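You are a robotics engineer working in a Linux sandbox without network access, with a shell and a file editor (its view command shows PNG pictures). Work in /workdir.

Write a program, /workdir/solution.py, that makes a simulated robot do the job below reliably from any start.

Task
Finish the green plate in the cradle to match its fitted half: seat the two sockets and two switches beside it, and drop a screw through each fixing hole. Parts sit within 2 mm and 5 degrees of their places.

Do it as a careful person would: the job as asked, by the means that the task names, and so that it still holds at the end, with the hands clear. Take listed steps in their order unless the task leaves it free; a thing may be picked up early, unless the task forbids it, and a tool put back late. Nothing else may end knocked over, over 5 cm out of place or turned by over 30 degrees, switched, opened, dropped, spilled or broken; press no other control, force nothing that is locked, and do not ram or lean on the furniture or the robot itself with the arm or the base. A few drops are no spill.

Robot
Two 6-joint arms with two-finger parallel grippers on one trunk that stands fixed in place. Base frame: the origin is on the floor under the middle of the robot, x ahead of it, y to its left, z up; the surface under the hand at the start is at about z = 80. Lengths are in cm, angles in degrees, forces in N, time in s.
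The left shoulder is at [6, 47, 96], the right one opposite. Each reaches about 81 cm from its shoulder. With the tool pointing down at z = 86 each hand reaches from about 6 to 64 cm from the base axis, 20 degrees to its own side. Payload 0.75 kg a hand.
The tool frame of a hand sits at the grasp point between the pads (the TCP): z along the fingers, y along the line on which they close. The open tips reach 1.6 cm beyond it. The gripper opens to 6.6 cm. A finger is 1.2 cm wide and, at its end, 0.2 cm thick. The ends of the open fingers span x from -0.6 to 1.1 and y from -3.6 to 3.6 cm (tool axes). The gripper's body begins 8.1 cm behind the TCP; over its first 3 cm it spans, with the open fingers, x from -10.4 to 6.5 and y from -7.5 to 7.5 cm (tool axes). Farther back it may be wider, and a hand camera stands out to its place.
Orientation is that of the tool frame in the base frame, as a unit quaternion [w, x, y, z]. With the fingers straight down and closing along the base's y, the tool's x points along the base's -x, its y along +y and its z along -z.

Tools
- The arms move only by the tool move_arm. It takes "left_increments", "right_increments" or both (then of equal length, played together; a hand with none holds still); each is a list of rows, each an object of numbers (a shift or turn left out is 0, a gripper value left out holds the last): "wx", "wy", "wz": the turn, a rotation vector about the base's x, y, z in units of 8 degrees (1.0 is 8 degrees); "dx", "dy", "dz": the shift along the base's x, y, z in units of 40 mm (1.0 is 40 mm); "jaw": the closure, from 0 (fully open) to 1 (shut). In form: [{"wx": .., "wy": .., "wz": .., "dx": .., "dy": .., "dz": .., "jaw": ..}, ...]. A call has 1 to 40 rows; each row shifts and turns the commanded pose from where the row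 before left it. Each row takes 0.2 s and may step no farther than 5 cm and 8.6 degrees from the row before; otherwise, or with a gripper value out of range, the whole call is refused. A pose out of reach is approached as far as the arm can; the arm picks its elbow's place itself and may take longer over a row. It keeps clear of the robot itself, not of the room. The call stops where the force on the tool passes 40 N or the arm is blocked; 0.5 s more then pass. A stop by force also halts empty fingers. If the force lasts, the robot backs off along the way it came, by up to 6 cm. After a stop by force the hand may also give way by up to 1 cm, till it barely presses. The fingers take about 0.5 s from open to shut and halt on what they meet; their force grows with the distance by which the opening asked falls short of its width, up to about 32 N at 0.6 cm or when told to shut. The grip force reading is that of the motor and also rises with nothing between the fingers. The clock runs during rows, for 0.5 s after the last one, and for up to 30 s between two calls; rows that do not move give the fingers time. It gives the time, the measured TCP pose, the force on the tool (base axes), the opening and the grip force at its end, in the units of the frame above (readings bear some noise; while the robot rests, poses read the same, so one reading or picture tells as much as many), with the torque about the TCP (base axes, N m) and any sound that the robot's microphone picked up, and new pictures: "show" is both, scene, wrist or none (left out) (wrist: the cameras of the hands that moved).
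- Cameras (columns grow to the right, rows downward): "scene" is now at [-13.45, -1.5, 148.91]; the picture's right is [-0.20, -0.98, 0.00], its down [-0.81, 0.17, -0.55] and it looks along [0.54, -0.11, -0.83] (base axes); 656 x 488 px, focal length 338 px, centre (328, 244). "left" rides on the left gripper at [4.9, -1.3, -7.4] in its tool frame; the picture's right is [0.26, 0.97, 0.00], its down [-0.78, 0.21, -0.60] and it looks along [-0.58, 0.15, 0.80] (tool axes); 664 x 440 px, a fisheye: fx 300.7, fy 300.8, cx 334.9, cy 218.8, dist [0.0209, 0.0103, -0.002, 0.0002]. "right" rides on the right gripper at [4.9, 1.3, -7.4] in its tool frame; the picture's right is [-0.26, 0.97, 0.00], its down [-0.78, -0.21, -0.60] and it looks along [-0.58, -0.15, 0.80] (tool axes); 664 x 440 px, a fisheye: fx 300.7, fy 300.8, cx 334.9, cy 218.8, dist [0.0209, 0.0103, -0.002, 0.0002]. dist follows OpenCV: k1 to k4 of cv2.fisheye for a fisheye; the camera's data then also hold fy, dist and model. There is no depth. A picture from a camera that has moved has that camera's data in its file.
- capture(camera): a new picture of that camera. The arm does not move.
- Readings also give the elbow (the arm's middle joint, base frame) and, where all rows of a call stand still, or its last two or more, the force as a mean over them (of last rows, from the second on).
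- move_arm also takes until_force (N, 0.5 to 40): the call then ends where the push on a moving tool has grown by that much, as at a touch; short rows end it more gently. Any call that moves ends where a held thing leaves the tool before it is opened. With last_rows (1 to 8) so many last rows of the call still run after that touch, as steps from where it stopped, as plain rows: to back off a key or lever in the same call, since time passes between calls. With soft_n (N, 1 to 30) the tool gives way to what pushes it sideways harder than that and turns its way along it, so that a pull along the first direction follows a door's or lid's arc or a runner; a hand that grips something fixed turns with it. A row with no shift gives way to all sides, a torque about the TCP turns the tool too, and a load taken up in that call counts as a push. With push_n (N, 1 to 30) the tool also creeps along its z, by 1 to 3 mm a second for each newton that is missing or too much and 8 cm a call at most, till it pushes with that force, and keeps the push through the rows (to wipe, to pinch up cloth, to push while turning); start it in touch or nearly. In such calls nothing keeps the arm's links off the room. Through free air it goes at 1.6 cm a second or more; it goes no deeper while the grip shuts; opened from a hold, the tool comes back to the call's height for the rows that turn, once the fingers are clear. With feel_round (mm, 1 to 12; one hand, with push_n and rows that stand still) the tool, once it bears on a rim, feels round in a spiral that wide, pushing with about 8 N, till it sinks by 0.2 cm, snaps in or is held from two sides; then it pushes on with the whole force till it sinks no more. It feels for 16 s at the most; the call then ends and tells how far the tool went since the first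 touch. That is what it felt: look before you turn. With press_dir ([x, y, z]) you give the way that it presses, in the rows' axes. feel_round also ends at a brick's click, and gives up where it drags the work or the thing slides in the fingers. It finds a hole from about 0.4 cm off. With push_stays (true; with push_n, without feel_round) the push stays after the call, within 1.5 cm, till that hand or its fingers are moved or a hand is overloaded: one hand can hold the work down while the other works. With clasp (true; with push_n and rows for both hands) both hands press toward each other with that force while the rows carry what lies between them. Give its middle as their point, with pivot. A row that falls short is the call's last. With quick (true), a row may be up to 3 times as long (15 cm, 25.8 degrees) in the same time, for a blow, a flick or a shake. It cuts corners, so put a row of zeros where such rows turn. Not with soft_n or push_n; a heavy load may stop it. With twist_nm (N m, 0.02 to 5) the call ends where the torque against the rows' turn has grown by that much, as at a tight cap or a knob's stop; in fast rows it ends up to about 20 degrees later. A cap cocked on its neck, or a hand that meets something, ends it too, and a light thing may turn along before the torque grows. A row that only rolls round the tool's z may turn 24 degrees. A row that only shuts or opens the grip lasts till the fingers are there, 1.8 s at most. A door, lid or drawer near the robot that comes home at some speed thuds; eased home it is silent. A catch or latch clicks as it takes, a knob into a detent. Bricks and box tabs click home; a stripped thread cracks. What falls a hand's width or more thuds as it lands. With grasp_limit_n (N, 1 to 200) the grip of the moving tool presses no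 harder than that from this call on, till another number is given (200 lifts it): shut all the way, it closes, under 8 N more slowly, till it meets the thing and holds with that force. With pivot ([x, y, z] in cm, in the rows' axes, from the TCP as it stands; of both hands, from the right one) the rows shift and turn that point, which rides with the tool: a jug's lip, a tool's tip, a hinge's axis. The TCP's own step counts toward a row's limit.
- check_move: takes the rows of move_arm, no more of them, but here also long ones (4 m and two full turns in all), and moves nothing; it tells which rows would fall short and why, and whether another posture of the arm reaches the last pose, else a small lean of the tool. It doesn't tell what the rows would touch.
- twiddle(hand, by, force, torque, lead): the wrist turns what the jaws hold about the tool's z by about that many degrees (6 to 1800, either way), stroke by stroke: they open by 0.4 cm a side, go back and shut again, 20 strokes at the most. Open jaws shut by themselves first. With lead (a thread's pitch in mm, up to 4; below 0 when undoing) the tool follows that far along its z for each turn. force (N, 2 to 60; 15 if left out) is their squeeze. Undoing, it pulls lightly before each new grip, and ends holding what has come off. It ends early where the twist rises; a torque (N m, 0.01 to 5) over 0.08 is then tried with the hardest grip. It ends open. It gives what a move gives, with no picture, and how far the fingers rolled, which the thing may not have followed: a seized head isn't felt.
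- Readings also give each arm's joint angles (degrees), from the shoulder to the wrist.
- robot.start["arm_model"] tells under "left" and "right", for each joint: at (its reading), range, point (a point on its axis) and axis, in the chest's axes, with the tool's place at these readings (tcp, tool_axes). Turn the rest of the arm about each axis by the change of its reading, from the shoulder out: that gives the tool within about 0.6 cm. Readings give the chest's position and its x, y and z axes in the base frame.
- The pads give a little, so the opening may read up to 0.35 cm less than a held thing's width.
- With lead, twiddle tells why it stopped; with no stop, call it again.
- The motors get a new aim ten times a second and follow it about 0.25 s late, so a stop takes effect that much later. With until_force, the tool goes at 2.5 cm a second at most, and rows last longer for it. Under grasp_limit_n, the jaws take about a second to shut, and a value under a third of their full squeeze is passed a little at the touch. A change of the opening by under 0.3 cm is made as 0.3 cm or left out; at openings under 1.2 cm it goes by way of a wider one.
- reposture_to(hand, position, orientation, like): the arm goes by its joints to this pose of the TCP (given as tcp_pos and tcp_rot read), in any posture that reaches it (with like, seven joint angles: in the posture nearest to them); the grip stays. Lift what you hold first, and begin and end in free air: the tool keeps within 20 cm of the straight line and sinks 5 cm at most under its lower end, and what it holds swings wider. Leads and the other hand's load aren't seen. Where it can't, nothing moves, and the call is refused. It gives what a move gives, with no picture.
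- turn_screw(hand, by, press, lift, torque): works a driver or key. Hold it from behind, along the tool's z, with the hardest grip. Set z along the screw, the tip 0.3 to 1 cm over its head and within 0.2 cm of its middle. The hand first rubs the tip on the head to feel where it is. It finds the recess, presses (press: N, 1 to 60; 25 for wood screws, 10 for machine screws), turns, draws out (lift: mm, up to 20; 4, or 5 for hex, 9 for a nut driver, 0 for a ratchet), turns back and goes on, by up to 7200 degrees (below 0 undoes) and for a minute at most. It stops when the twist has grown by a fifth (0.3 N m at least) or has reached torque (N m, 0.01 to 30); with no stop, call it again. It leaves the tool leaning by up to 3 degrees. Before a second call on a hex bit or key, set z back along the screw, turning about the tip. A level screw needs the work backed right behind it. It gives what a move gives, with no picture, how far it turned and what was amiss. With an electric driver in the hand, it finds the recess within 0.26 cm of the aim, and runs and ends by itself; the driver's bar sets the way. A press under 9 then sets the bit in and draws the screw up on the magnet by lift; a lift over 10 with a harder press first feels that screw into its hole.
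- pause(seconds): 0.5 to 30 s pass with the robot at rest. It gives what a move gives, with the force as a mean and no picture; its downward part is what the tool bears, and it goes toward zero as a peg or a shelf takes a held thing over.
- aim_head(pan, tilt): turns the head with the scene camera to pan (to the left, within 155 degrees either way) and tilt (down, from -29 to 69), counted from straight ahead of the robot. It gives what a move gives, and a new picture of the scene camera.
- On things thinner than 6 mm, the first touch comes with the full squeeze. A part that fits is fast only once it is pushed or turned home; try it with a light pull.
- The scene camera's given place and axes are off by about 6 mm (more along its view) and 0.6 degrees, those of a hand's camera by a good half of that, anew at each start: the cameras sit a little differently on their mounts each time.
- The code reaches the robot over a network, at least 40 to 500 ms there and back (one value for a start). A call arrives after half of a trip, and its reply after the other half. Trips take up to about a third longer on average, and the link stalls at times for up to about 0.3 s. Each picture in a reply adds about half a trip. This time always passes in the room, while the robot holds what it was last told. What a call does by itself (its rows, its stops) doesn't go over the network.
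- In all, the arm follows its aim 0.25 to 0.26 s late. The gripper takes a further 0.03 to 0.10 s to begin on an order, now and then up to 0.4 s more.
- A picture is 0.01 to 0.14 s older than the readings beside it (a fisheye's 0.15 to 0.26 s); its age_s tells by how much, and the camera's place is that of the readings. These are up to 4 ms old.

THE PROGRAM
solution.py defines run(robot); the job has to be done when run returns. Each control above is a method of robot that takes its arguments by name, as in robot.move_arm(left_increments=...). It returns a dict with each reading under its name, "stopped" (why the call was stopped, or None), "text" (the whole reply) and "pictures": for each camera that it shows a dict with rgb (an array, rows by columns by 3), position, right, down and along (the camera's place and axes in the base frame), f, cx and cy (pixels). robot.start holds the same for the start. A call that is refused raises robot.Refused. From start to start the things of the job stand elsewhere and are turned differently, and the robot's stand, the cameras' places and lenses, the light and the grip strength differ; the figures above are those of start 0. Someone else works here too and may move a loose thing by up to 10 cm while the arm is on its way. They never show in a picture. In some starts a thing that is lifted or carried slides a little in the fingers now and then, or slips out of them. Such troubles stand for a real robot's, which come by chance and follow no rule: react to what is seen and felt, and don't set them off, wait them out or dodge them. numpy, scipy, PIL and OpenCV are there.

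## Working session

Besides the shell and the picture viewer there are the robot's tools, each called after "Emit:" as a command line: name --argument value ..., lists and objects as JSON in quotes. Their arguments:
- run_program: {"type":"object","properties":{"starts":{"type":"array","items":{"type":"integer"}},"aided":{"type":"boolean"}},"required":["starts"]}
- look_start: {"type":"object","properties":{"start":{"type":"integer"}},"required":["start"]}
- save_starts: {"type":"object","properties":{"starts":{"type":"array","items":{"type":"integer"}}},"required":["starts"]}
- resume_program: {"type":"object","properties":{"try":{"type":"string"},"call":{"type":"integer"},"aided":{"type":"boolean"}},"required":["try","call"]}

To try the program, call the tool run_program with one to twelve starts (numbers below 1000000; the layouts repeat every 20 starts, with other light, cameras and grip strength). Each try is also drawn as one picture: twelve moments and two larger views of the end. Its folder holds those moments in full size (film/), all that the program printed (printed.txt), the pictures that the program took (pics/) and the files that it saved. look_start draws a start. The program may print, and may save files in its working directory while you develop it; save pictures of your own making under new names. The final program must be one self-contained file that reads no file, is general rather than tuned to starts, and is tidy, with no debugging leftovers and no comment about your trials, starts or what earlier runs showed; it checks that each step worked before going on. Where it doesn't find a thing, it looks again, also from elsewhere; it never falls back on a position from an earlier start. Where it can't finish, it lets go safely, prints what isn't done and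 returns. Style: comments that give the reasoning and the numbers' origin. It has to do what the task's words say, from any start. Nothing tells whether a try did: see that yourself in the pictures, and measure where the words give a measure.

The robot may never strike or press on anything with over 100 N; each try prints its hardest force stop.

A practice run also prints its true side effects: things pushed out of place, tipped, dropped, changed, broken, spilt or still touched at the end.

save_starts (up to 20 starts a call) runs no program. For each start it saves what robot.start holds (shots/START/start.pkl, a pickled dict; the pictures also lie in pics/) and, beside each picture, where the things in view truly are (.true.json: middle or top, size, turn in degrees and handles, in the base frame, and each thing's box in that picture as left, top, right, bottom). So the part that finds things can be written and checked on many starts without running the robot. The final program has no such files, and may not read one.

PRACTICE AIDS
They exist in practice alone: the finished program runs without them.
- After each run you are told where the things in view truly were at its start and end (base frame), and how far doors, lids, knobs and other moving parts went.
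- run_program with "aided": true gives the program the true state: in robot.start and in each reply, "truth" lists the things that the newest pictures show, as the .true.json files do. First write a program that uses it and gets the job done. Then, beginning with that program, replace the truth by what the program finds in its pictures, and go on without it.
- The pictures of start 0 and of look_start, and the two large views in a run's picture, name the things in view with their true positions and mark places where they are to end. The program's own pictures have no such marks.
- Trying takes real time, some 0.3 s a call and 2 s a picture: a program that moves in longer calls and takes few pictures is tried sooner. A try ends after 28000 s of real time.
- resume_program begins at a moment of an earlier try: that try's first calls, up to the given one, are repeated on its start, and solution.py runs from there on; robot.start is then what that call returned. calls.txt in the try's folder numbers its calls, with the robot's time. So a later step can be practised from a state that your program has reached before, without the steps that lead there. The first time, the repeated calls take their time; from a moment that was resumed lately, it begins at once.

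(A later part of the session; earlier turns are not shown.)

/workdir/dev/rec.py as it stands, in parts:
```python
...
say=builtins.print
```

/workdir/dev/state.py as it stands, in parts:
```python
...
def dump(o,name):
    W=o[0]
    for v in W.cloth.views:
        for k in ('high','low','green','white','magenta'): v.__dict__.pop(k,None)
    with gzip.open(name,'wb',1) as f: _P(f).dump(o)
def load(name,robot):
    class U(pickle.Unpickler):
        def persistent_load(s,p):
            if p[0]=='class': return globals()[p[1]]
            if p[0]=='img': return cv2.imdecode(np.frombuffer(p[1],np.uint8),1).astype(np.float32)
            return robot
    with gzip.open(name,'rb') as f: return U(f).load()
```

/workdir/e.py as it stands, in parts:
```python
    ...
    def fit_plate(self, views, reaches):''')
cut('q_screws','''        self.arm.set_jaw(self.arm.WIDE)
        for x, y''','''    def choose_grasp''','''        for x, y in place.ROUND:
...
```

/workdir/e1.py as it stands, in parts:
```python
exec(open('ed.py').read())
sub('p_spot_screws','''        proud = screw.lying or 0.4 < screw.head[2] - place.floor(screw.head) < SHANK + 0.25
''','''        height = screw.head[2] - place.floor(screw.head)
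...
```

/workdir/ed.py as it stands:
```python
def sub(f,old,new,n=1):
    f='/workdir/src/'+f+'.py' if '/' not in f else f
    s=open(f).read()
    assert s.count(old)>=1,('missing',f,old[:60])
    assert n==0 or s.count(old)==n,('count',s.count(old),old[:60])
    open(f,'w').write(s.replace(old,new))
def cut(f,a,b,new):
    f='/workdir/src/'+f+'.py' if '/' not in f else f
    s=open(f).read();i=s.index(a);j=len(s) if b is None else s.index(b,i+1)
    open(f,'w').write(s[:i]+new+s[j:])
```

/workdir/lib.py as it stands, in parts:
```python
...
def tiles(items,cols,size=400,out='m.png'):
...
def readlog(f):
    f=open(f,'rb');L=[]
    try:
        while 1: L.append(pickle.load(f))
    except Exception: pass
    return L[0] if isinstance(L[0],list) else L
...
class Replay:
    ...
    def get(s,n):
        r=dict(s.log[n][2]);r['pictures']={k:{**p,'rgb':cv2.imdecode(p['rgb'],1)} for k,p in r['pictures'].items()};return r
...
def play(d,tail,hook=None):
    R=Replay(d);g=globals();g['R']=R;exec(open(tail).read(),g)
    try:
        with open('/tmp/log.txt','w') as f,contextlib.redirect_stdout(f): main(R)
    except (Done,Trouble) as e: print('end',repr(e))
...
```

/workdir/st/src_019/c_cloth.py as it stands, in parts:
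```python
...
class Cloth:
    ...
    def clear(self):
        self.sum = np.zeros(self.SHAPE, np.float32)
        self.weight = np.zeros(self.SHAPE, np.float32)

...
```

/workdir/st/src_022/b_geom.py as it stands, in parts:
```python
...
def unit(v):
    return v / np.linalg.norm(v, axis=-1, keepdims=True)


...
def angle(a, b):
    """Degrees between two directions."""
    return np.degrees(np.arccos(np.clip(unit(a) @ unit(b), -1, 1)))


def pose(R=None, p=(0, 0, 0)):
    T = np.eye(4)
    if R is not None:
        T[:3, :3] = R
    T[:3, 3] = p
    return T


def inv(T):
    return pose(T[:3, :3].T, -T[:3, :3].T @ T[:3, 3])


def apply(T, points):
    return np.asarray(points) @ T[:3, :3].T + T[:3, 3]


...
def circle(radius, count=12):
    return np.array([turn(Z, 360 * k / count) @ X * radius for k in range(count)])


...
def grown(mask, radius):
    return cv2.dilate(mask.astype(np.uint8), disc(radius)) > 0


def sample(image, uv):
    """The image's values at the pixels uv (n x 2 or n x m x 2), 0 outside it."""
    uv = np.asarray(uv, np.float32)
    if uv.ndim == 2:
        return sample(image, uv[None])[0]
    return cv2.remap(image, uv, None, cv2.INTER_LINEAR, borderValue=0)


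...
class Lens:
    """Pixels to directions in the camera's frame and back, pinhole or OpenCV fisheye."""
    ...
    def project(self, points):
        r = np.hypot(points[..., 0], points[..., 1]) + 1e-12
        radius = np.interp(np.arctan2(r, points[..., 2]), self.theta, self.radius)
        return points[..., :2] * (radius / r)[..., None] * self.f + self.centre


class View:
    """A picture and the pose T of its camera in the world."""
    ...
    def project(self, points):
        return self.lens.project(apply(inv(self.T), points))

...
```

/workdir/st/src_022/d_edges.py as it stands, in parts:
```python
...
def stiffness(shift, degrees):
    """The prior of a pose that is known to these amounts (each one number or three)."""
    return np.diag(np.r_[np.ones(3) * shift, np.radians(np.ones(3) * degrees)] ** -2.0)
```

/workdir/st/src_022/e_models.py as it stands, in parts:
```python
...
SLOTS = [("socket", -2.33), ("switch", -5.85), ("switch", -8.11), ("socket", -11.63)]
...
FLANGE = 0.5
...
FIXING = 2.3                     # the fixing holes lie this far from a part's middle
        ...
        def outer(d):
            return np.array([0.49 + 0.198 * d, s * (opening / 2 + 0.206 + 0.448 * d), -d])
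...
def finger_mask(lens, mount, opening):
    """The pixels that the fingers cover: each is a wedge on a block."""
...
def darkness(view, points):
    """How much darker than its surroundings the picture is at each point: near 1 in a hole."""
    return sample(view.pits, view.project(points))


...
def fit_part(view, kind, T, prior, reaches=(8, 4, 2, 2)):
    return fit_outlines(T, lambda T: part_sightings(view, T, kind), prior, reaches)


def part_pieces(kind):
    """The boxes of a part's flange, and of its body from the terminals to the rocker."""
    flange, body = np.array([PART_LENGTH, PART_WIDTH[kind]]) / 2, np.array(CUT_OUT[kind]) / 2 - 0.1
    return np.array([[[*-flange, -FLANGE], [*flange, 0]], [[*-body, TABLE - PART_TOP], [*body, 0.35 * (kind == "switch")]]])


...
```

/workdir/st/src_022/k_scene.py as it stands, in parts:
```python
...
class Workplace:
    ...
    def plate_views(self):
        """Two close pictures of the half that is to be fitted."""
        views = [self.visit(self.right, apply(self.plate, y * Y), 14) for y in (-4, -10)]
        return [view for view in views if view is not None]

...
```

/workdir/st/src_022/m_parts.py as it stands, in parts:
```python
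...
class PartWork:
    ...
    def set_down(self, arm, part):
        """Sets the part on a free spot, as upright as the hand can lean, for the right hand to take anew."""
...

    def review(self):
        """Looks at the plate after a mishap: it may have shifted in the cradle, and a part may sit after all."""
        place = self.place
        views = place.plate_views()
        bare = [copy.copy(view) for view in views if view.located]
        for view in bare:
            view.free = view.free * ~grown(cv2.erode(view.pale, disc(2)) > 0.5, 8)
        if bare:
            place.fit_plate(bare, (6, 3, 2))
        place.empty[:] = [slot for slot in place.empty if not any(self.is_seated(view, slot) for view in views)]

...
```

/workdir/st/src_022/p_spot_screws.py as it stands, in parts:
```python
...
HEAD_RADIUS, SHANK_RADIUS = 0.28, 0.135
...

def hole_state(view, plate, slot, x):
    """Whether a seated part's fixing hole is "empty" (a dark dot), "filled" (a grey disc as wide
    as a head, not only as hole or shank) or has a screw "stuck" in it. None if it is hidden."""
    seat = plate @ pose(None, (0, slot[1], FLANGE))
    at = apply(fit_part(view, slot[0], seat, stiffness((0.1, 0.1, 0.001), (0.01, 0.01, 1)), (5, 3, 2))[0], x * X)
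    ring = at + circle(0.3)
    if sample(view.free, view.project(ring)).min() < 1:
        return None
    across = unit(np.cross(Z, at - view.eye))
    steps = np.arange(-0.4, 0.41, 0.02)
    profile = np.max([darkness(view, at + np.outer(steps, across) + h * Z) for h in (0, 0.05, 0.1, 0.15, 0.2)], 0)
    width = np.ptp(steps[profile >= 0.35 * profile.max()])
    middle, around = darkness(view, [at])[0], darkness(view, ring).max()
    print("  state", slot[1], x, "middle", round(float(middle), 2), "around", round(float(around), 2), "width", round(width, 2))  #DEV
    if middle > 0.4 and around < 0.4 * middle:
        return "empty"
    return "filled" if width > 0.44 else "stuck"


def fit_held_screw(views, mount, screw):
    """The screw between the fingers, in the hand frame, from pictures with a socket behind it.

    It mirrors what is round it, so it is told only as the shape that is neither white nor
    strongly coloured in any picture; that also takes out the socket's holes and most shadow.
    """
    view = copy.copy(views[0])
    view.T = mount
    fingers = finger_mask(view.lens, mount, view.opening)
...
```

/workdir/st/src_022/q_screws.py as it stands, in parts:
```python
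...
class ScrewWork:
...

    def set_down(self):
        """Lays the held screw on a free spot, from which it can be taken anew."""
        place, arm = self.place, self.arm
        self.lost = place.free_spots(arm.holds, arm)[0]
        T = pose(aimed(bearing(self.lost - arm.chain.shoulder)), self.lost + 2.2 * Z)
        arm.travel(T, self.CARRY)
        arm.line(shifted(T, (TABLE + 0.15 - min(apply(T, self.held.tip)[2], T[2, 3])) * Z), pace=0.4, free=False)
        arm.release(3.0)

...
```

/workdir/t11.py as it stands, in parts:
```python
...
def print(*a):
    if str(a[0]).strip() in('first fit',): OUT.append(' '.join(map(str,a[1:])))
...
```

```bash
cd /workdir && cat >> lib.py <<'EOF'
_lenses={}
def looks(d):
    return readlog(f'/workdir/runs/{d}/looks.pkl')
def view_of(R,l):
    p=R.get(l['n'])['pictures'][l['side']];k=(R.name,l['side'])
    if k not in _lenses: _lenses.clear();_lenses[k]=Lens(p)
    v=View(p,_lenses[k]);v.T=l['T'];v.opening=l['opening']
    v.free=np.float32(~grown(finger_mask(v.lens,l['mount'],l['opening']),3)&(v.lens.all_rays[...,2]>.5));return v
EOF
cat > hs2.py <<'EOF'
exec(open('lib.py').read())
D=[]
for d in sorted(os.listdir('runs')):
    if not os.path.exists(f'runs/{d}/looks.pkl'): continue
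    R=Replay(d);L=looks(d);done=False
    for a,l in zip(L,L[1:]):
        if l['empty'] or l['holds']: continue
        h=apply(inv(l['plate']),(l['T']@inv(l['mount']))[:3,3])
        if not l['open']: kind='review';done=True
        elif done: break
        elif a['holds'] and abs(h[0])<4 and -14<h[1]<0 and abs(l['opening']-1.6)<.3: kind='release'
        else: continue
        v=view_of(R,l)
        for slot in SLOTS:
            T=fit_part(v,slot[0],l['plate']@pose(None,(0,slot[1],FLANGE)),stiffness((0.1,0.1,0.001),(0.01,0.01,1)),(5,3,2))[0]
            for x in (FIXING,-FIXING):
                at=apply(T,x*X)
                if sample(v.free,v.project(at+circle(.3))).min()<1: continue
                own=kind=='release' and (slot,x)==l['open'][0]
                filled=(slot,x) not in l['open'] or own
                u=unit((at-v.eye)*(1,1,0));w=np.cross(Z,u);s=np.arange(-40,41)*.02
                P=at-s[:,None,None]*u-s[None,:,None]*w;uv=v.project(P)
                D.append(dict(d=d,n=l['n'],kind=kind,own=own,filled=filled,slot=slot,x=x,rgb=sample(v.rgb,uv),pits=sample(v.pits,uv),free=sample(v.free,uv),slant=angle(at-v.eye,-Z),dist=np.linalg.norm(at-v.eye),local=apply(inv(T),P)))
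pickle.dump(D,open('st/holes.pkl','wb'));print(len(D),sum(d['filled'] for d in D))
EOF
python3 hs2.py && cat > hs3.py <<'EOF'
exec(open('lib.py').read())
D=pickle.load(open('st/holes.pkl','rb'));r=np.random.default_rng(1)
I=[]
for sel in (lambda d:d['own'],lambda d:d['kind']=='review',lambda d:not d['filled'] and d['dist']<15):
    S=[d for d in D if sel(d)];print(len(S),np.percentile([d['slant'] for d in S],[0,10,50,90,100]),np.percentile([d['dist'] for d in S],[0,10,50,90,100]))
    for k in r.choice(len(S),42,replace=False): d=S[k];I.append((d['rgb'],(40,40),40,f"{d['d'][-2:]} {d['slant']:.0f}"))
tiles(I,14,105)
EOF
python3 hs3.py
```

```text
873 590
120 [21.143 29.542 34.19  36.38  43.09 ] [11.611 11.817 12.176 12.754 13.44 ]
202 [ 0.343 11.67  12.783 30.493 35.098] [12.983 13.594 13.875 15.534 15.919]
232 [ 4.014 24.069 34.609 46.611 50.451] [10.022 11.433 12.323 14.526 14.977]
```

View /workdir/m.png

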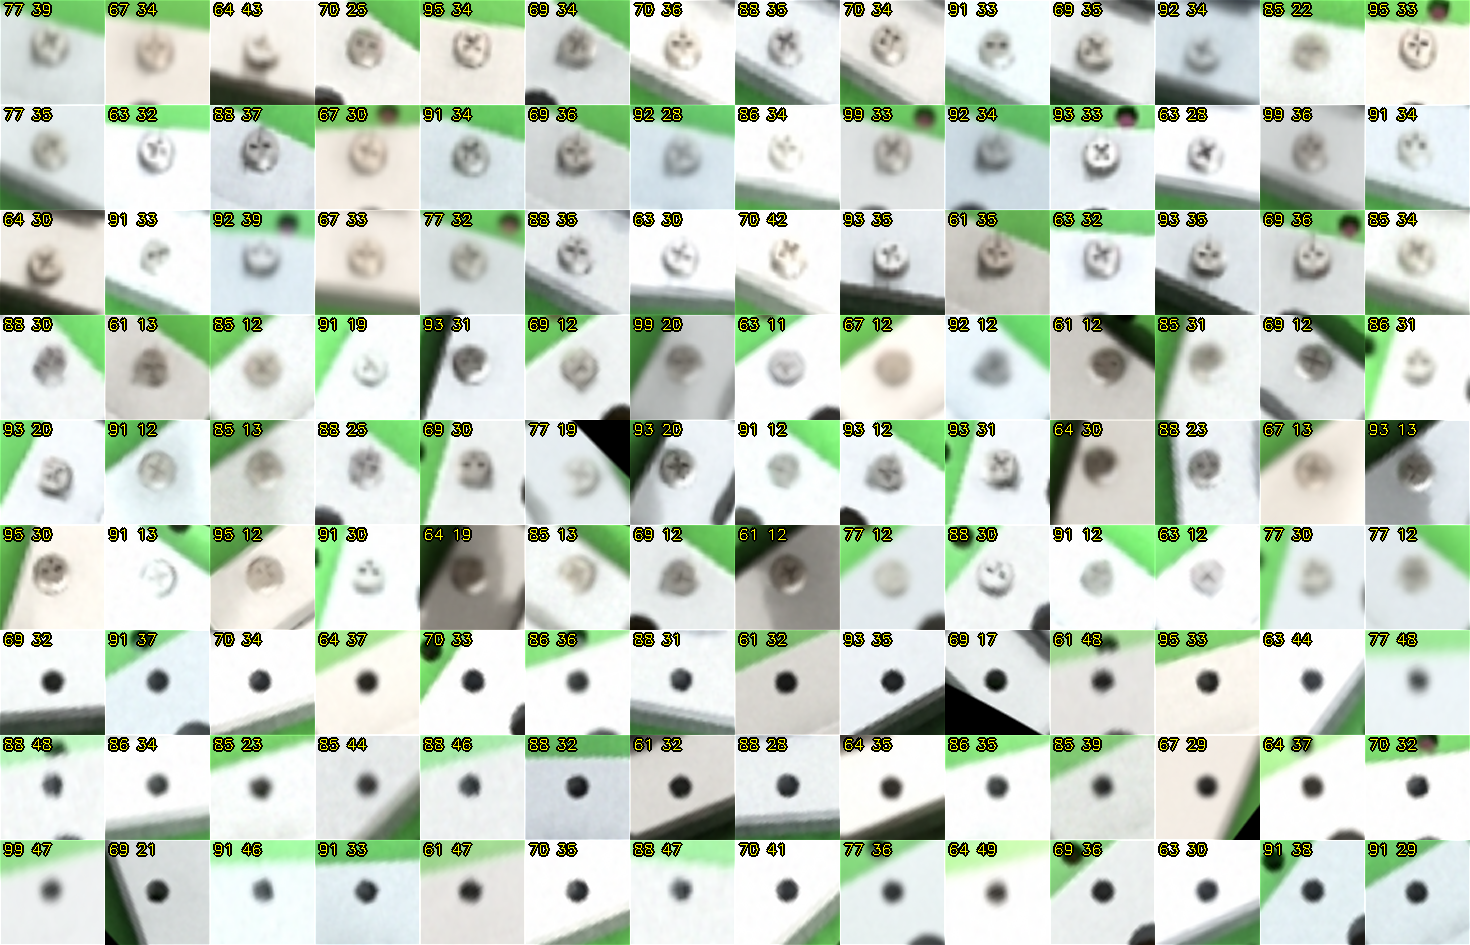

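```bash
cd /workdir && cat > hs4.py <<'EOF'
exec(open('lib.py').read())
D=pickle.load(open('st/holes.pkl','rb'))
s=np.arange(-40,41)*.02;r=np.hypot(*np.meshgrid(s,s))
def feats(d):
    p=d['pits'];mid=p[r<.08].mean();ring=p[(r>.23)&(r<.27)].mean()
    return mid,ring,mid-ring,mid-2*ring,p[r<.3].mean()
for name,sel in (('own',lambda d:d['own']),('review',lambda d:d['kind']=='review'),('filled',lambda d:d['filled'] and d['slant']<42),('empty<42',lambda d:not d['filled'] and d['slant']<42),('empty>42',lambda d:not d['filled'] and d['slant']>=42)):
    F=np.array([feats(d) for d in D if sel(d)]);print(name,len(F));print(np.percentile(F,[0,1,10,50,90,99,100],axis=0).T)
EOF
python3 hs4.py
```

```text
own 120
[[ 0.045  0.058  0.105  0.206  0.303  0.349  0.401]
 [ 0.081  0.088  0.13   0.182  0.233  0.284  0.292]
 [-0.138 -0.102 -0.052  0.025  0.098  0.164  0.175]
 [-0.34  -0.308 -0.259 -0.168 -0.075  0.008  0.027]
 [ 0.089  0.096  0.134  0.193  0.256  0.3    0.314]]
review 202
[[ 0.03   0.051  0.161  0.311  0.423  0.537  0.542]
 [ 0.051  0.07   0.101  0.174  0.233  0.265  0.276]
 [-0.054 -0.052  0.026  0.135  0.218  0.274  0.309]
 [-0.209 -0.197 -0.122 -0.033  0.041  0.092  0.107]
 [ 0.045  0.059  0.127  0.211  0.288  0.325  0.34 ]]
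filled 465
[[ 0.03   0.054  0.147  0.281  0.408  0.502  0.542]
 [ 0.051  0.077  0.12   0.193  0.248  0.288  0.315]
 [-0.138 -0.071 -0.017  0.089  0.194  0.25   0.309]
 [-0.34  -0.285 -0.202 -0.095  0.014  0.077  0.107]
 [ 0.045  0.081  0.137  0.223  0.288  0.333  0.357]]
empty<42 189
[[0.55  0.58  0.622 0.705 0.782 0.823 0.887]
 [0.015 0.018 0.029 0.04  0.054 0.064 0.067]
 [0.488 0.536 0.574 0.667 0.756 0.791 0.872]
 [0.426 0.473 0.527 0.626 0.723 0.759 0.857]
 [0.169 0.176 0.204 0.229 0.258 0.268 0.277]]
empty>42 94
[[0.402 0.404 0.444 0.534 0.67  0.707 0.735]
 [0.028 0.036 0.045 0.062 0.077 0.083 0.083]
 [0.334 0.353 0.38  0.474 0.603 0.655 0.677]
 [0.266 0.271 0.318 0.423 0.539 0.604 0.62 ]
 [0.122 0.133 0.159 0.187 0.233 0.256 0.256]]
```

```bash
cd /workdir && python3 - <<'EOF'
from ed import *
cut('p_spot_screws','def hole_state(','def fit_held_screw(','''def hole_state(view, plate, slot, x):
    """Whether a seated part's fixing hole is "empty", "filled" or has a screw "stuck" in it; None if it is hidden.

    An empty hole is a black dot on white: its middle's darkness less twice that of a ring just inside a
    head's rim is over 0.27, and under 0.11 with a head there. A stuck screw shows only its shank's width.
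    """
    seat = plate @ pose(None, (0, slot[1], FLANGE))
    at = apply(fit_seated(view, slot[0], seat)[0], x * X)
    if sample(view.free, view.project(at + circle(0.3))).min() < 1:
        return None
    dot = darkness(view, at + circle(0.05)).mean() - 2 * darkness(view, at + circle(0.25, 24)).mean()
    steps = np.arange(-0.4, 0.41, 0.02)
    across = np.outer(steps, unit(np.cross(Z, at - view.eye)))
    profile = np.max([darkness(view, at + across + h * Z) for h in (0, 0.05, 0.1, 0.15, 0.2)], 0)
    width = np.ptp(steps[profile >= 0.35 * profile.max()])
    print("  state", slot[1], x, "dot", round(float(dot), 2), "width", round(width, 2))  #DEV
    if dot > 0.22:
        return "empty"
    return "filled" if width > HEAD_RADIUS + SHANK_RADIUS else "stuck"


''')
sub('e_models','''def part_pieces(kind):''','''def fit_seated(view, kind, seat):
    """The same for a part that lies in its slot, where it has about 1 mm of play."""
    return fit_part(view, kind, seat, stiffness((0.1, 0.1, 0.001), (0.01, 0.01, 1)), (5, 3, 2))


def part_pieces(kind):''')
sub('q_screws','fit_part(view, slot[0], seat, stiffness((0.1, 0.1, 0.001), (0.01, 0.01, 1)), (5, 3, 2))','fit_seated(view, slot[0], seat)')
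cut('q_screws','    def review(self):','    def set_down(self):','''    def review(self):
        """Looks at all holes once more; one that is empty is open again."""
        views = self.place.plate_views()
        for slot, x in itertools.product(SLOTS, (FIXING, -FIXING)):
            if {hole_state(view, self.place.plate, slot, x) for view in views} - {None} == {"empty"}:
                say("review: empty", slot, x)  #DEV
                self.open.append((slot, x))

''')
EOF
grep -v -E "settle|look " runs/022_start86/log.txt | sed -n '/===== 294/,/===== 429/p' | cut -c1-330; echo; grep -E "^screws" runs/022_start86/log.txt | head -1; grep -v -E "settle|look " runs/022_start93/log.txt | sed -n '8,50p' | cut -c1-200
```

```text
===== 294 0 2
inspect 300 [(0.8, 1, [41.2, -47.5, 80.3])]
grasp [ 41.16 -47.5   80.28] True cost 20 (1.6, True) axis [1.   0.   0.09] room 1.57
  seen 0.84 [-0.   -0.03  0.  ]
  gripped 0.44 [ 0.22  0.01 -0.23]
  straighten from 85 tilt 55 at [-0.   6.8  0.8] 24
  held 320 [ 0.35  0.   -0.16] slant -9.0 lean -6.4 score 168 tip moved [-0.72 -0.19  0.13]
  straighten from -9 tilt 21 at [-0.  -6.1  0.7] 21
  held 329 [ 0.3   0.   -0.19] slant 6.0 lean -3.5 score 194 tip moved [-0.46 -0.1   0.06]
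  hole [-0.04 -0.04  0.  ] 0.97
  peck 336 [ 0.05  0.07 -0.17]
    on [ 0.19  0.1  -0.25]
    on [ 0.2   0.09 -0.26]
  peck 341 [ 0.12  0.06 -0.22]
    on [ 0.3   0.08 -0.24]
  held 347 [ 0.3   0.   -0.19] slant 17.0 lean -2.0 score 271 tip moved [ 0.32  0.04 -0.06]
  hole [-0.08 -0.1  -0.  ] 1.0
  peck 352 [-0.03  0.02 -0.18]
    on [ 0.1   0.05 -0.2 ]
  peck 356 [-0.06 -0.04 -0.21]
    on [ 0.3   0.13 -0.31]
    on [ 0.32  0.15 -0.35]
  held 363 [ 0.3   0.   -0.19] slant 34.0 lean -2.0 score 317 tip moved [ 0.45  0.   -0.22]
  straighten from 34 tilt 4 at [ 4.  -0.   0.6] 35
  held 372 [ 0.35  0.   -0.16] slant -14.0 lean -3.5 score 140 tip moved [-0.94 -0.1   0.08]
  straighten from -14 tilt 16 at [-0.  -6.1  0.7] 21
  held 381 [ 0.32  0.   -0.18] slant 19.0 lean -1.5 score 223 tip moved [-0.06 -0.04 -0.  ]
  hole [-0.09 -0.01 -0.  ] 0.99
  peck 388 [ 0.09  0.05 -0.17]
    on [ 0.22  0.03 -0.35]
    on [ 0.23  0.01 -0.54]
    on [ 0.18  0.06 -0.71]
    on [ 0.19  0.02 -0.91]
  state -11.63 2.3 middle 0.24 around 0.23 width 0.62
===== 396 0 1
inspect 402 [(0.52, 0, [22.3, -54.5, 81.7])]
grasp [ 22.34 -54.53  81.7 ] False cost 45 (1.6, True) axis [-0.17  0.    0.98] room 6.39
  seen 0.65 [-0.04 -0.02  0.  ]
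  gripped 0.44 [ 0.14 -0.04 -0.56]
  straighten from -10 tilt 20 at [-0.  -6.2  0.3] 21
  held 418 [ 0.19 -0.   -0.53] slant 1.0 lean 0.0 score 259 tip moved [-0.5   0.    0.13]
  hole [-0.06 -0.04 -0.  ] 0.99
  peck 423 [ 0.14  0.04 -0.24]
    on [ 0.11 -0.   -0.61]
    on [ 0.18  0.07 -0.92]
  state -11.63 -2.3 middle 0.19 around 0.16 width 0.58
  state -2.33 2.3 middle 0.33 around 0.16 width 0.52
  state -2.33 -2.3 middle 0.37 around 0.16 width 0.56
  state -2.33 -2.3 middle 0.22 around 0.2 width 0.48
  state -5.85 2.3 middle 0.22 around 0.08 width 0.54
  state -5.85 -2.3 middle 0.24 around 0.06 width 0.46
  state -5.85 -2.3 middle 0.17 around 0.08 width 0.52
  state -8.11 2.3 middle 0.18 around 0.07 width 0.42
  state -8.11 2.3 middle 0.28 around 0.07 width 0.42
  state -8.11 -2.3 middle 0.06 around 0.17 width 0.36
  state -8.11 -2.3 middle 0.24 around 0.16 width 0.56
  state -11.63 2.3 middle 0.13 around 0.13 width 0.46
  state -11.63 2.3 middle 0.19 around 0.1 width 0.44
  state -11.63 -2.3 middle 0.02 around 0.11 width 0.42
  state -11.63 -2.3 middle 0.06 around 0.11 width 0.38
All four parts are seated, with a screw in each fixing hole.
plate [(np.float32(0.68), array([ 37.795, -24.332]))]
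screw socket -2.33 2.3 [np.float64(-0.25)]
screw socket -2.33 -2.3 [np.float64(-0.25), np.float64(-0.25), np.float64(-0.25)]
screw switch -5.85 2.3 [np.float64(-0.25), np.float64(-0.25)]
screw switch -5.85 -2.3 [np.float64(-0.25), np.float64(-0.25), np.float64(-0.25)]
screw switch -8.11 2.3 [np.float64(-0.25), np.float64(-0.25), np.float64(-0.25)]
screw switch -8.11 -2.3 [np.float64(-0.25), np.float64(-0.25), np.float64(-0.25)]
screw socket -11.63 2.3 [np.float64(-0.25), np.float64(-0.25), np.float64(-0.25)]
screw socket -11.63 -2.3 [np.float64(-0.25), np.float64(-0.25), np.float64(-0.25)]
cpu 72 MB 442

screws [(0.77, 0, [27.3, -54.6, 81.7]), (0.77, 0, [29.0, -39.7, 81.7]), (0.77, 0, [33.4, -53.0, 82.5]), (0.69, 0, [34.1, -44.1, 81.7]), (0.66, 0, [24.9, -36.6, 81.6]), (0.62, 1, [41.2, -47.5, 80.3]), (0.59, 0, [44.4, -48.4, 81.7]), (0.41, 0, [22.4, -54.6, 81.7]), (0.36, 1, [21.5, -70.0, 80.3])]
block 0.92 [ -2.505 -26.368] 0.68
fit plate [ 0.054  0.057 -0.     0.     0.     0.013] 0.83 2919
scale 1.0093409961006121 [1.009 1.008 1.    1.    1.    1.    1.013 1.016 0.998 1.01  1.01  1.009 1.008 1.009] [0.03 0.01 0.   0.   0.   0.   0.   0.   0.   0.1  0.49 0.03 0.31 0.03]
fit plate [-0.001 -0.074  0.    -0.     0.     0.001] 0.96 3411
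block 0.91 [ -2.966 -26.516] 0.76
screws [(0.78, 0, [30.1, -47.7, 81.7]), (0.76, 0, [34.0, -33.0, 81.7]), (0.75, 0, [33.9, -56.2, 81.7]), (0.72, 0, [28.0, -35.0, 81.6]), (0.72, 0, [33.4, -45.8, 81.7]), (0.71, 0, [40.7, -42.2, 82.5]), 
===== 31 4 8
plate [(np.float32(0.6), array([ 42.452, -21.017]))]
found [('socket', 0.88, [40.6, 2.4]), ('socket', 0.86, [32.6, 2.8]), ('switch', 0.81, [33.0, 11.6]), ('switch', 0.8, [56.0, 9.8]), ('switch', 0.61, [73.4, -26.6]), ('switch', 0.61, [66.8, -32.8]), ('s
pick socket right True [[-0.0, -1.0, 0.0], [-1.0, 0.0, 0.0], [0.0, 0.0, -1.0]]
  measure socket [32.13  2.53 82.06] 52.0 0.81 [177, 18, 121, 18, 56, 62, 49, 60]
  measure socket [32.12  2.53 82.06] 52.1 0.79 [172, 13, 80, 17, 171, 15, 120, 10]
  gripped 5.56 5.6
  first fit True [123, 86, 123, 85, 124] [-0.03  0.03  0.  ]
   holes 0.4
  hold True [ 0.02 -0.02  0.    0.02 -0.05  0.  ] slide 0.02 rest 0.0
  down [ 0.   -0.05  0.7 ] 0.15
  down [-0.03 -0.04  0.19] 0.15
  seated [-0.03 -0.09 -0.01 -0.22 -0.39 -0.23] 0.91 199
===== 61 3 8
plate [(np.float32(0.59), array([ 42.452, -21.217]))]
found [('socket', 0.88, [40.6, 2.6]), ('switch', 0.82, [33.0, 11.8]), ('switch', 0.8, [56.0, 10.0]), ('switch', 0.61, [66.8, -32.6]), ('switch', 0.61, [73.2, -26.6])]
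pick socket right True [[-0.0, -1.0, 0.0], [-0.98, 0.0, 0.21], [-0.21, 0.0, -0.98]]
  measure socket [40.17  2.39 82.05] -178.7 0.97 [171, 14, 228, 20, 110, 62, 94, 65]
  measure socket [40.18  2.4  82.06] -178.7 0.92 [169, 38, 216, 35, 218, 12, 169, 14]
  gripped 5.56 5.6
  first fit True [173, 72, 173, 72, 173] [0.05 0.07 0.  ]
Trying again: the right arm stopped in row 10 (right hand): the held thing left the tool.
===== 79 3 8
fit plate [ 0.027 -0.035 -0.     0.     0.    -0.   ] 0.98 782
  seated [ 0.03  0.03 -0.   -0.01 -0.02 -0.23] 0.1 13
  seated [ 0.08 -0.12 -0.    0.01 -0.17  0.48] 0.13 12
  seated [-0.04 -0.01  0.    0.    0.26  0.78] 0.06 8
  seated [ 0.03 -0.04 -0.    0.01 -0.03  0.37] 0.08 10
  seated [-0.08  0.18 -0.    0.04  0.5   0.85] 0.06 12
  seated [ 0.06  0.05 -0.   -0.   -0.02 -0.2 ] 0.06 14
examined 93 socket [36.68 -0.39 81.09] 2 0.95
pick socket right True [[0.0, 1.0, 0.0], [1.0, -0.0, 0.0], [0.0, 0.0, -1.0]]
  measure socket [36.69 -0.39 82.06] 37.2 0.87 [190, 12, 143, 15, 144, 14, 190, 16]
  measure socket [36.7  -0.4  82.07] 37.5 0.92 [198, 17, 151, 15, 200, 16, 149, 12]
  gripped 5.56 5.6
  first fit True [154, 148, 155, 79, 155] [-0.01  0.05  0.  ]
   holes 0.53
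```

```bash
cd /workdir && cat src/l_spot_parts.py; cat src/m_parts.py | head -190
```

```text
# ---------------------------------------------------------------- seeing sockets and switches

class Part:
    def __init__(self, kind, T, score):
        self.kind, self.T, self.score = kind, T, score
        self.corners = np.concatenate([box_corners(np.eye(4), box) for box in part_pieces(kind)])
        self.box = np.array([self.corners.min(0), self.corners.max(0)])
        self.held = None                     # its pose in the hand frame
        self.sure = False                    # whether that is known well enough for the slot

    @property
    def stands(self):
        return angle(self.T[:3, 2], Z) < 12 and abs(self.T[2, 3] - PART_TOP) < 0.45


def spot_parts(view, plate, centre, reach):
    """The loose parts in a picture, roughly: white patches of a part's shape with cloth round them."""
    found = []
    for kind, width in PART_WIDTH.items():
        def stencil(points):
            face, around = (within(points, 0 * X, PART_LENGTH + rim, width + rim) for rim in (0, 1.8))
            return [face - 0.7 * face.sum() * (around & ~face) / (around & ~face).sum()]
        found += [(score, kind, T) for score, T in find_shape([view], lambda view: [view.white], stencil, 4.6, centre,
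                                                              reach, PART_TOP, range(0, 180, 6), 0.2, 0.55)]
    parts = []
    for score, kind, T in sorted(found, key=lambda match: -match[0]):
        ring = view.project(apply(T, rectangle(np.zeros(3), PART_LENGTH + 3, PART_WIDTH[kind] + 3, 0.3, 0)[:, 0]))
        on_cloth = sample(view.magenta * view.free, ring).sum() > 0.2 * sample(view.free, ring).sum()
        if on_cloth and all(box_distance(T[:3, 3], at, box) > 0.6
                            for at, box in [(plate, CRADLE)] + [(part.T, part.box) for part in parts]):
            parts.append(Part(kind, T, score))
    return parts


def loose_pale(view, place):
    """Each pixel's vote, 1 to -1, on whether it shows a loose part; 0 where it cannot tell."""
    known = view.free
    for kind, y in [(kind, -y) for kind, y in SLOTS] + [slot for slot in SLOTS if slot not in place.empty]:
        seated = inv(view.T) @ place.plate @ pose(None, (0, y, FLANGE))
        known = known * ~grown(hull_mask(view.lens, box_corners(seated, part_pieces(kind)[0])), 3)
    return np.float32((2 * view.pale - 1) * known)


def spot_patches(view, place, centre, reach):
    """The middles of the colourless patches on cloth or plate that may be a part, however it lies."""
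    points, votes = grid_points(centre, reach, 0.2, TABLE + 1.2), loose_pale(view, place)
    ground = view.free * (view.magenta | (view.green > 0.22 * view.high))
    patches = []
    for at in peaks(blur(sample(votes, view.project(points)), 3), 0.15, 18):
        ring = view.project(points[at] + circle(5, 36))
        seen = sample(view.free, ring).sum()
        if sample(ground, ring).sum() > 0.2 * seen and sample(votes, ring).sum() < -0.2 * seen:
            patches.append(points[at])
    return patches


def fit_tumbled(views, place, centre):
    """The part at a patch, in whatever pose its silhouettes fit these pictures best.
    Its score is the mean vote inside them less that just outside, halved: 1 at best."""
    cell, frames = 0.1, []
    for view in views:
        sight = unit(centre - view.eye)
        right = unit(np.cross(sight, X))
        frame = pose(np.column_stack([right, np.cross(sight, right), sight]), centre)
        votes = sample(loose_pale(view, place), view.project(apply(frame, grid_points((0, 0), 7, cell, 0))))
        frames.append((inv(frame), np.linalg.norm(centre - view.eye), votes))
    levels = set(place.floor(centre + circle(3)))

    def silhouettes(corners):
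        for into, distance, votes in frames:
            local = apply(into, corners)
            uv = local[:, :2] * distance / (distance + local[:, 2:]) / cell + len(votes) // 2
            mask = np.zeros(votes.shape, np.uint8)
            for piece in np.int32(16 * uv).reshape(2, 8, 2):
                cv2.fillConvexPoly(mask, cv2.convexHull(piece), 1, cv2.LINE_8, 4)
            yield votes, mask

    def tried(part, T):
        """The part at T, let down till it rests on something, with the sum of the votes for it."""
        corners = apply(T, part.corners)
        gap = (corners[:, 2] - place.floor(corners)).min()
        T = shifted(T, -min(max(gap, 0), corners[:, 2].min() - TABLE) * Z)
        return sum(votes[mask > 0].sum() for votes, mask in silhouettes(apply(T, drawn(part)))), T

    def drawn(part):
        """Without the terminals, which are brass."""
        return np.maximum(part.corners, part.box[0] + 0.5 * Z)
    fits = []
    for kind in {slot[0] for slot in place.empty}:
        part, starts = Part(kind, None, 0), []
        for R, floor in itertools.product(Rotation.random(1500, random_state=0).as_matrix(), levels):
            middle = R @ (0, 0, -0.5)
            height = floor + middle[2] - (part.corners @ R[2]).min()
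            starts.append(tried(part, pose(R, views[0].meet(centre - views[0].eye, height) - middle)))
        fits_of_kind = sorted(starts, key=lambda fit: -fit[0])
        for step, kept in ((0.6, 40), (0.3, 24), (0.15, 12), (0.07, 6), (0.03, 2)):
            climbed = []
            for fit in fits_of_kind[:kept]:
                for _ in range(8):
                    before = fit[0]
                    for move in np.vstack([np.eye(6), -np.eye(6)]) * step * (1, 1, 1, 0.5, 0.5, 0.5):
                        fit = max(fit, tried(part, nudged(fit[1], move)), key=lambda fit: fit[0])
                    if fit[0] == before:
                        break
                climbed.append(fit)
            fits_of_kind = sorted(climbed, key=lambda fit: -fit[0])
        total, part.T = fits_of_kind[0]
        fits.append((total, part))
    part = max(fits, key=lambda fit: fit[0])[1]
    shapes = list(silhouettes(apply(part.T, drawn(part))))
    inside = np.concatenate([votes[mask > 0] for votes, mask in shapes])
    outside = np.concatenate([votes[grown(mask, 4) & ~grown(mask, 1)] for votes, mask in shapes])
    part.score = (inside.sum() / (np.abs(inside).sum() + 50) - outside.sum() / (np.abs(outside).sum() + 1)) / 2
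    return part


def fit_held(view, kind, held):
    """A part's pose between the fingers, with view.T in the hand frame, or None.

    Flat pads let it only slide and pivot about the closing line. The fixing holes lie on a
    parallel to that line, so they tell the slide; the outline then tells the pivoting.
    """
    spots = grid_points((0, 0), 2.0, 0.03, 0)[..., [0, 2, 1]]
    ring = circle(0.38, 8) @ held[:3, :3].T
    scores = np.min([darkness(view, spots + at) - np.max([darkness(view, spots + at + r) for r in ring], 0) / 2
                     for at in apply(held, [FIXING * X, -FIXING * X])], 0)
    scores = blur(scores, 2) - 0.1 * np.linalg.norm(spots, axis=-1)
    print("   holes", scores.max().round(2))  #DEV
    if scores.max() < 0.08:
        return None
    held = shifted(held, spots.reshape(-1, 3)[np.argmax(scores)])
    fits = []
    for pitch in range(-50, 51, 5):
        T, _, count = fit_part(view, kind, nudged(held, [0, 0, 0, 0, np.radians(pitch), 0]),
                               stiffness((0.01, 0.05, 0.01), 0.1), (3, 2))
        fits.append((count - min(2 * abs(pitch), 22), T))
    return max(fits, key=lambda fit: fit[0])[1]


def stands_for(T, other):
    """T or T turned end for end, whichever is nearer to the other pose."""
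    return T if T[:3, 0] @ other[:3, 0] > 0 else T @ pose(turn(Z, 180))


# ---------------------------------------------------------------- sockets and switches

class PartWork:
    """Seats the parts. Only the right arm reaches the slots, and only with the part held by
    its ends and the hand nearly upright; a part it cannot take so is first brought nearer."""

    def __init__(self, place):
        self.place = place
        self.lost = None                     # where a part fell or was missed
        self.tried = []                      # the places at which parts were to be taken

    def tries(self, part):
        return sum(np.linalg.norm((part.T[:3, 3] - spot)[:2]) < 1.5 for spot in self.tried)

    def find(self):
        """Notes the standing parts that are still wanted, by the head's camera, nearest first."""
        place = self.place
        place.park(place.left)
        place.park(place.right)
        parts = spot_parts(place.overview(apply(place.plate, 12 * Y)), place.plate, apply(place.plate, 15 * Y), 35)
        parts.sort(key=lambda part: np.linalg.norm(part.T[:3, 3] - apply(place.plate, 20 * Y)) / 200 - part.score)
        print("found", [(p.kind, round(float(p.score), 2), p.T[:2, 3].round(1).tolist()) for p in parts])  #DEV
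        wanted = [kind for kind, _ in place.empty]
        place.parts = [part for kind in PART_WIDTH for part in [one for one in parts if one.kind == kind][:wanted.count(kind)]]
        place.parts.sort(key=lambda part: (self.tries(part), np.linalg.norm(part.T[:3, 3] - place.right.chain.shoulder)))

    def nearer_arm(self, point):
        """The right arm as far as it looks straight down, beyond that the nearer one."""
        left, right = (np.linalg.norm((point - arm.chain.shoulder)[:2]) for arm in (self.place.left, self.place.right))
        return self.place.right if right < max(left, 54) else self.place.left

    def examine(self, patch):
        """The part at this patch, seen from above and from three sides, or None."""
        place, arm = self.place, self.nearer_arm(patch)
        place.cover(arm, patch)
        lift = (place.floor(patch + circle(3)).max() - TABLE) * Z
        above = place.visit(arm, patch + lift, 18)
        patches = spot_patches(above, place, patch, 6) if above is not None else []
        if not patches:
            return None
        centre = min(patches, key=lambda other: np.linalg.norm(other - patch))
        centre = above.meet(centre - above.eye, centre[2] + lift[2] / 2)
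        views = [above] + [place.visit(arm, centre + lift / 2, 17, swing, 36) for swing in (100, 0, -100)]
        part = fit_tumbled([view for view in views if view is not None], place, centre)
        print("examined", place.robot.n, part.kind, apply(part.T, part.box.mean(0)).round(2), round(angle(part.T[:3, 2], Z)), round(part.score, 2))  #DEV
        if part.stands:
            part.T = pose(turn(Z, yaw_of(part.T)), (*part.T[:2, 3], PART_TOP))
        return part if part.score > 0.65 else None

    def seek(self, spots):
        """Looks with the hands' cameras for a part in any pose, from over each spot in turn."""
        place = self.place
        known = [part.T[:3, 3] for part in place.parts]
        for spot in spots:
            view = place.visit(self.nearer_arm(spot), spot, 24)
            for patch in spot_patches(view, place, spot, 15) if view is not None else []:
                if all(np.linalg.norm((patch - other)[:2]) > 2.5 for other in known):
                    known.append(patch)
                    part = self.examine(patch)
                    if part is not None:
                        return part
        return None

    def next_part(self):
        """The part that was lost, else the nearest that the head sees well, else any that the hands find."""
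        place = self.place
        if self.lost is not None:
            spot, self.lost = np.array([*self.lost[:2], TABLE]), None
            part = self.seek([spot, *(spot + circle(12, 4))])
            if part is not None:
                return part
        self.find()
        doubtful = [part.T[:3, 3] - 2 * Z for part in place.parts if part.score < 0.68]
        place.parts = [part for part in place.parts if part.score >= 0.68]
        around = [(x, y, TABLE - PLATE_TOP) for y in (10, -8, 28, -26) for x in (9, -7)]
        part = place.parts.pop(0) if place.parts else self.seek(doubtful + list(apply(place.plate, around)))
        if part is None:
            raise Trouble("no loose part is in view")
        return part

    def seats(self, kind):
        """The next slot for this kind, and the poses that the part may have in it."""
        slot = next(slot for slot in self.place.empty if slot[0] == kind)
        return slot, [self.place.plate @ pose(turn(Z, yaw), (0, slot[1], FLANGE)) for yaw in (0, 180)]

    def choose_grasp(self, part, arms):
        """For a standing part: the arm, the hand's pose, and whether the part can go straight
        to its slot from there. None if no hand has the reach or the room."""
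        options = []
        for arm, side, tilt, lean in itertools.product(arms, (90, -90, 0, 180), (0, 12, -12, 24, -24, 34, -36, -46), (0, 9, -9)):
            R = aimed(yaw_of(part.T) + side, tilt) @ turn(X, lean)
            may_seat = arm is self.place.right and abs(side) == 90 and abs(tilt) <= 24 and lean == 0
            # For the slot the fingertips end just under the flange, else well under it.
            T = pose(R, apply(part.T, -FLANGE / 2 * Z) + R[:, 2] * (0.38 if may_seat else 0.6))
            stretch = np.linalg.norm(apply(T, -21.5 * Z) - arm.chain.shoulder)
            # A hand that passes a part on reaches 4 cm farther with a little tilt.
            cost = ((abs(tilt) if may_seat else 100 + abs(abs(tilt) - 14)) + 4 * abs(lean) + 8 * (abs(side) != 90)
                    + 3 * max(stretch - 55, 0) + 3 * R[:, 0] @ unit(T[:3, 3] - arm.chain.shoulder))
            if stretch < 61:
                options.append((cost, arm, T, may_seat))
        for _, arm, T, may_seat in sorted(options, key=lambda option: option[0]):
            if (self.place.clearance(T, arm.WIDE) > 0.4
                    and all(arm.posture(pose_) is not None for pose_ in (T, T @ pose(None, -5 * Z), shifted(T, 3 * Z)))):
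                return arm, T, may_seat and all(arm.posture(shifted(seat @ inv(part.T) @ T, 4 * Z)) is not None
                                                for seat in self.seats(part.kind)[1])
        return None

    def measure(self, view, part):
        """Finds the part anew in a close picture; it may have been moved. Tells whether it is there."""
        near = [found.T for found in spot_parts(view, self.place.plate, part.T[:3, 3], 11) if found.kind == part.kind]
        near = sorted(near, key=lambda T: np.linalg.norm(T[:3, 3] - part.T[:3, 3]))[:1]
        prior = stiffness((1, 1, 0.01), (0.1, 0.1, 10)) if view.located else stiffness((1, 1, 0.2), (1, 1, 10))
        fits = []
        for T in near + [part.T]:
            for yaw in (0, 90, 180, 270) if part.kind == "socket" else (0,):
                fits.append(fit_part(view, part.kind, T @ pose(turn(Z, yaw)), prior))
        T, share, count = max(fits, key=lambda fit: fit[2] * holes_show(view, part.kind, fit[0]))
        print("  measure", part.kind, T[:3, 3].round(2), round(yaw_of(T), 1), round(share, 2), [f[2] for f in fits])  #DEV
        if share < 0.5 or count < 50:
            return False
        part.T = T if part.kind == "socket" else stands_for(T, part.T)
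        return True

    def pick(self, part, arm, grasp, direct):
        """Takes a standing part, looking at it anew on the way down. Tells whether it can go straight to its slot."""
        place = self.place
        print("pick", part.kind, arm.side, direct, (inv(part.T) @ grasp)[:3, :3].round(2).tolist())  #DEV
        place.cover(arm, part.T[:3, 3] - 2 * Z)
        place.make_way(arm)
        for _ in range(3):
            arm.travel(grasp @ pose(None, -5 * Z), PLATE_TOP + 3.5)
            expected = part.T
            if not self.measure(place.look(arm), part):
                raise Trouble(f"the {part.kind} is not where it was seen")
            if np.abs(between(stands_for(part.T, expected), expected) * [1, 1, 1, 0, 0, 8]).max() < 1.5:
                break
            choice = self.choose_grasp(part, [arm])
            if choice is None:
                raise Trouble(f"the {part.kind} has been moved out of the {arm.side} hand's reach")
            _, grasp, direct = choice
        else:
            raise Trouble(f"the {part.kind} does not lie still")
        grasp = inv(part.T) @ stands_for(part.T, expected) @ inv(expected) @ grasp
        arm.line(part.T @ grasp @ pose(None, -2 * Z))
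        expected = part.T
        if not self.measure(place.look(arm), part) or np.abs(between(part.T, expected) * [1, 1, 1, 0, 0, 8]).max() > 0.8:
            raise Trouble(f"the {part.kind} has moved")
        arm.settle(part.T @ grasp @ pose(None, -1.3 * Z), (0.3, 0.2, 0.3), 0.7 * Z)
        arm.settle(part.T @ grasp, (0.2, 0.2, 0.1), 0.7 * Z)
        arm.grip(0, grasp_limit_n=200)
        width = PART_LENGTH if abs(grasp[0, 1]) > 0.7 else PART_WIDTH[part.kind]
        print("  gripped", arm.opening, width)  #DEV
        if not -0.6 < arm.opening - width < 0.3:
            raise Trouble(f"the fingers missed the {part.kind}")

        # While the part still stands on the table its height and level are known, which a
        # single picture tells only roughly.
        view = place.look(arm)
        centred = shifted(part.T, arm.hand[:3, 1] * -apply(inv(arm.hand), part.T[:3, 3])[1])
        aside = np.cross(Z, arm.hand[:3, 1])
        fits = [fit_part(view, part.kind, shifted(centred, by * aside), stiffness((0.2, 0.2, 0.003), (0.2, 0.2, 3)), (6, 3, 2, 2))
                for by in (0, 0.15, -0.15, 0.3, -0.3)]
        T = max(fits, key=lambda fit: fit[2] * holes_show(view, part.kind, fit[0]))[0]
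        part.sure = holes_show(view, part.kind, T) > 0.3        # a steeply tilted hand sees the face edge-on
        part.T = T if part.sure else centred
        print("  first fit", part.sure, [fit[2] for fit in fits], between(centred, part.T)[:3].round(2))  #DEV
        part.held, arm.holds = inv(arm.hand) @ part.T, part
        self.lift(arm, part, 1.0)
        return direct

    def lift(self, arm, part, height):
        """Lifts a part; one that lies partly under the plate's rim is first drawn out from there."""
        corners = apply(inv(self.place.plate) @ part.T, part.corners)
        under = CRADLE[1, 0] - np.abs(corners[:, 0]).min()
        if under > 0 and corners[:, 2].mean() < -0.5 and abs(corners[:, 1].mean()) < CRADLE[1, 1]:
            out = self.place.plate[:3, 0] * np.sign(corners[:, 0].mean())
            arm.line(shifted(arm.hand, under * out + 0.3 * Z), pace=0.5, free=False)
        arm.line(shifted(arm.hand, height * Z), pace=0.7, free=part.sure)

    def rescue(self, part):
        """Takes a part that lies anyhow, so as to stand it up, and gives the arm.

        The hand leans toward the part's face as far as it can. Leaning the other way it then
        sets the part down up to 90 degrees nearer to upright; face down takes two such turns.
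        """
        place, options = self.place, []
        fingers = hand_points(Arm.WIDE)[0]
        for axis, sign, askew, tilt, depth in itertools.product(range(3), (1, -1), (0, 12, 24), range(-48, 41, 8), (0.8, 0.4, 0.1)):
```

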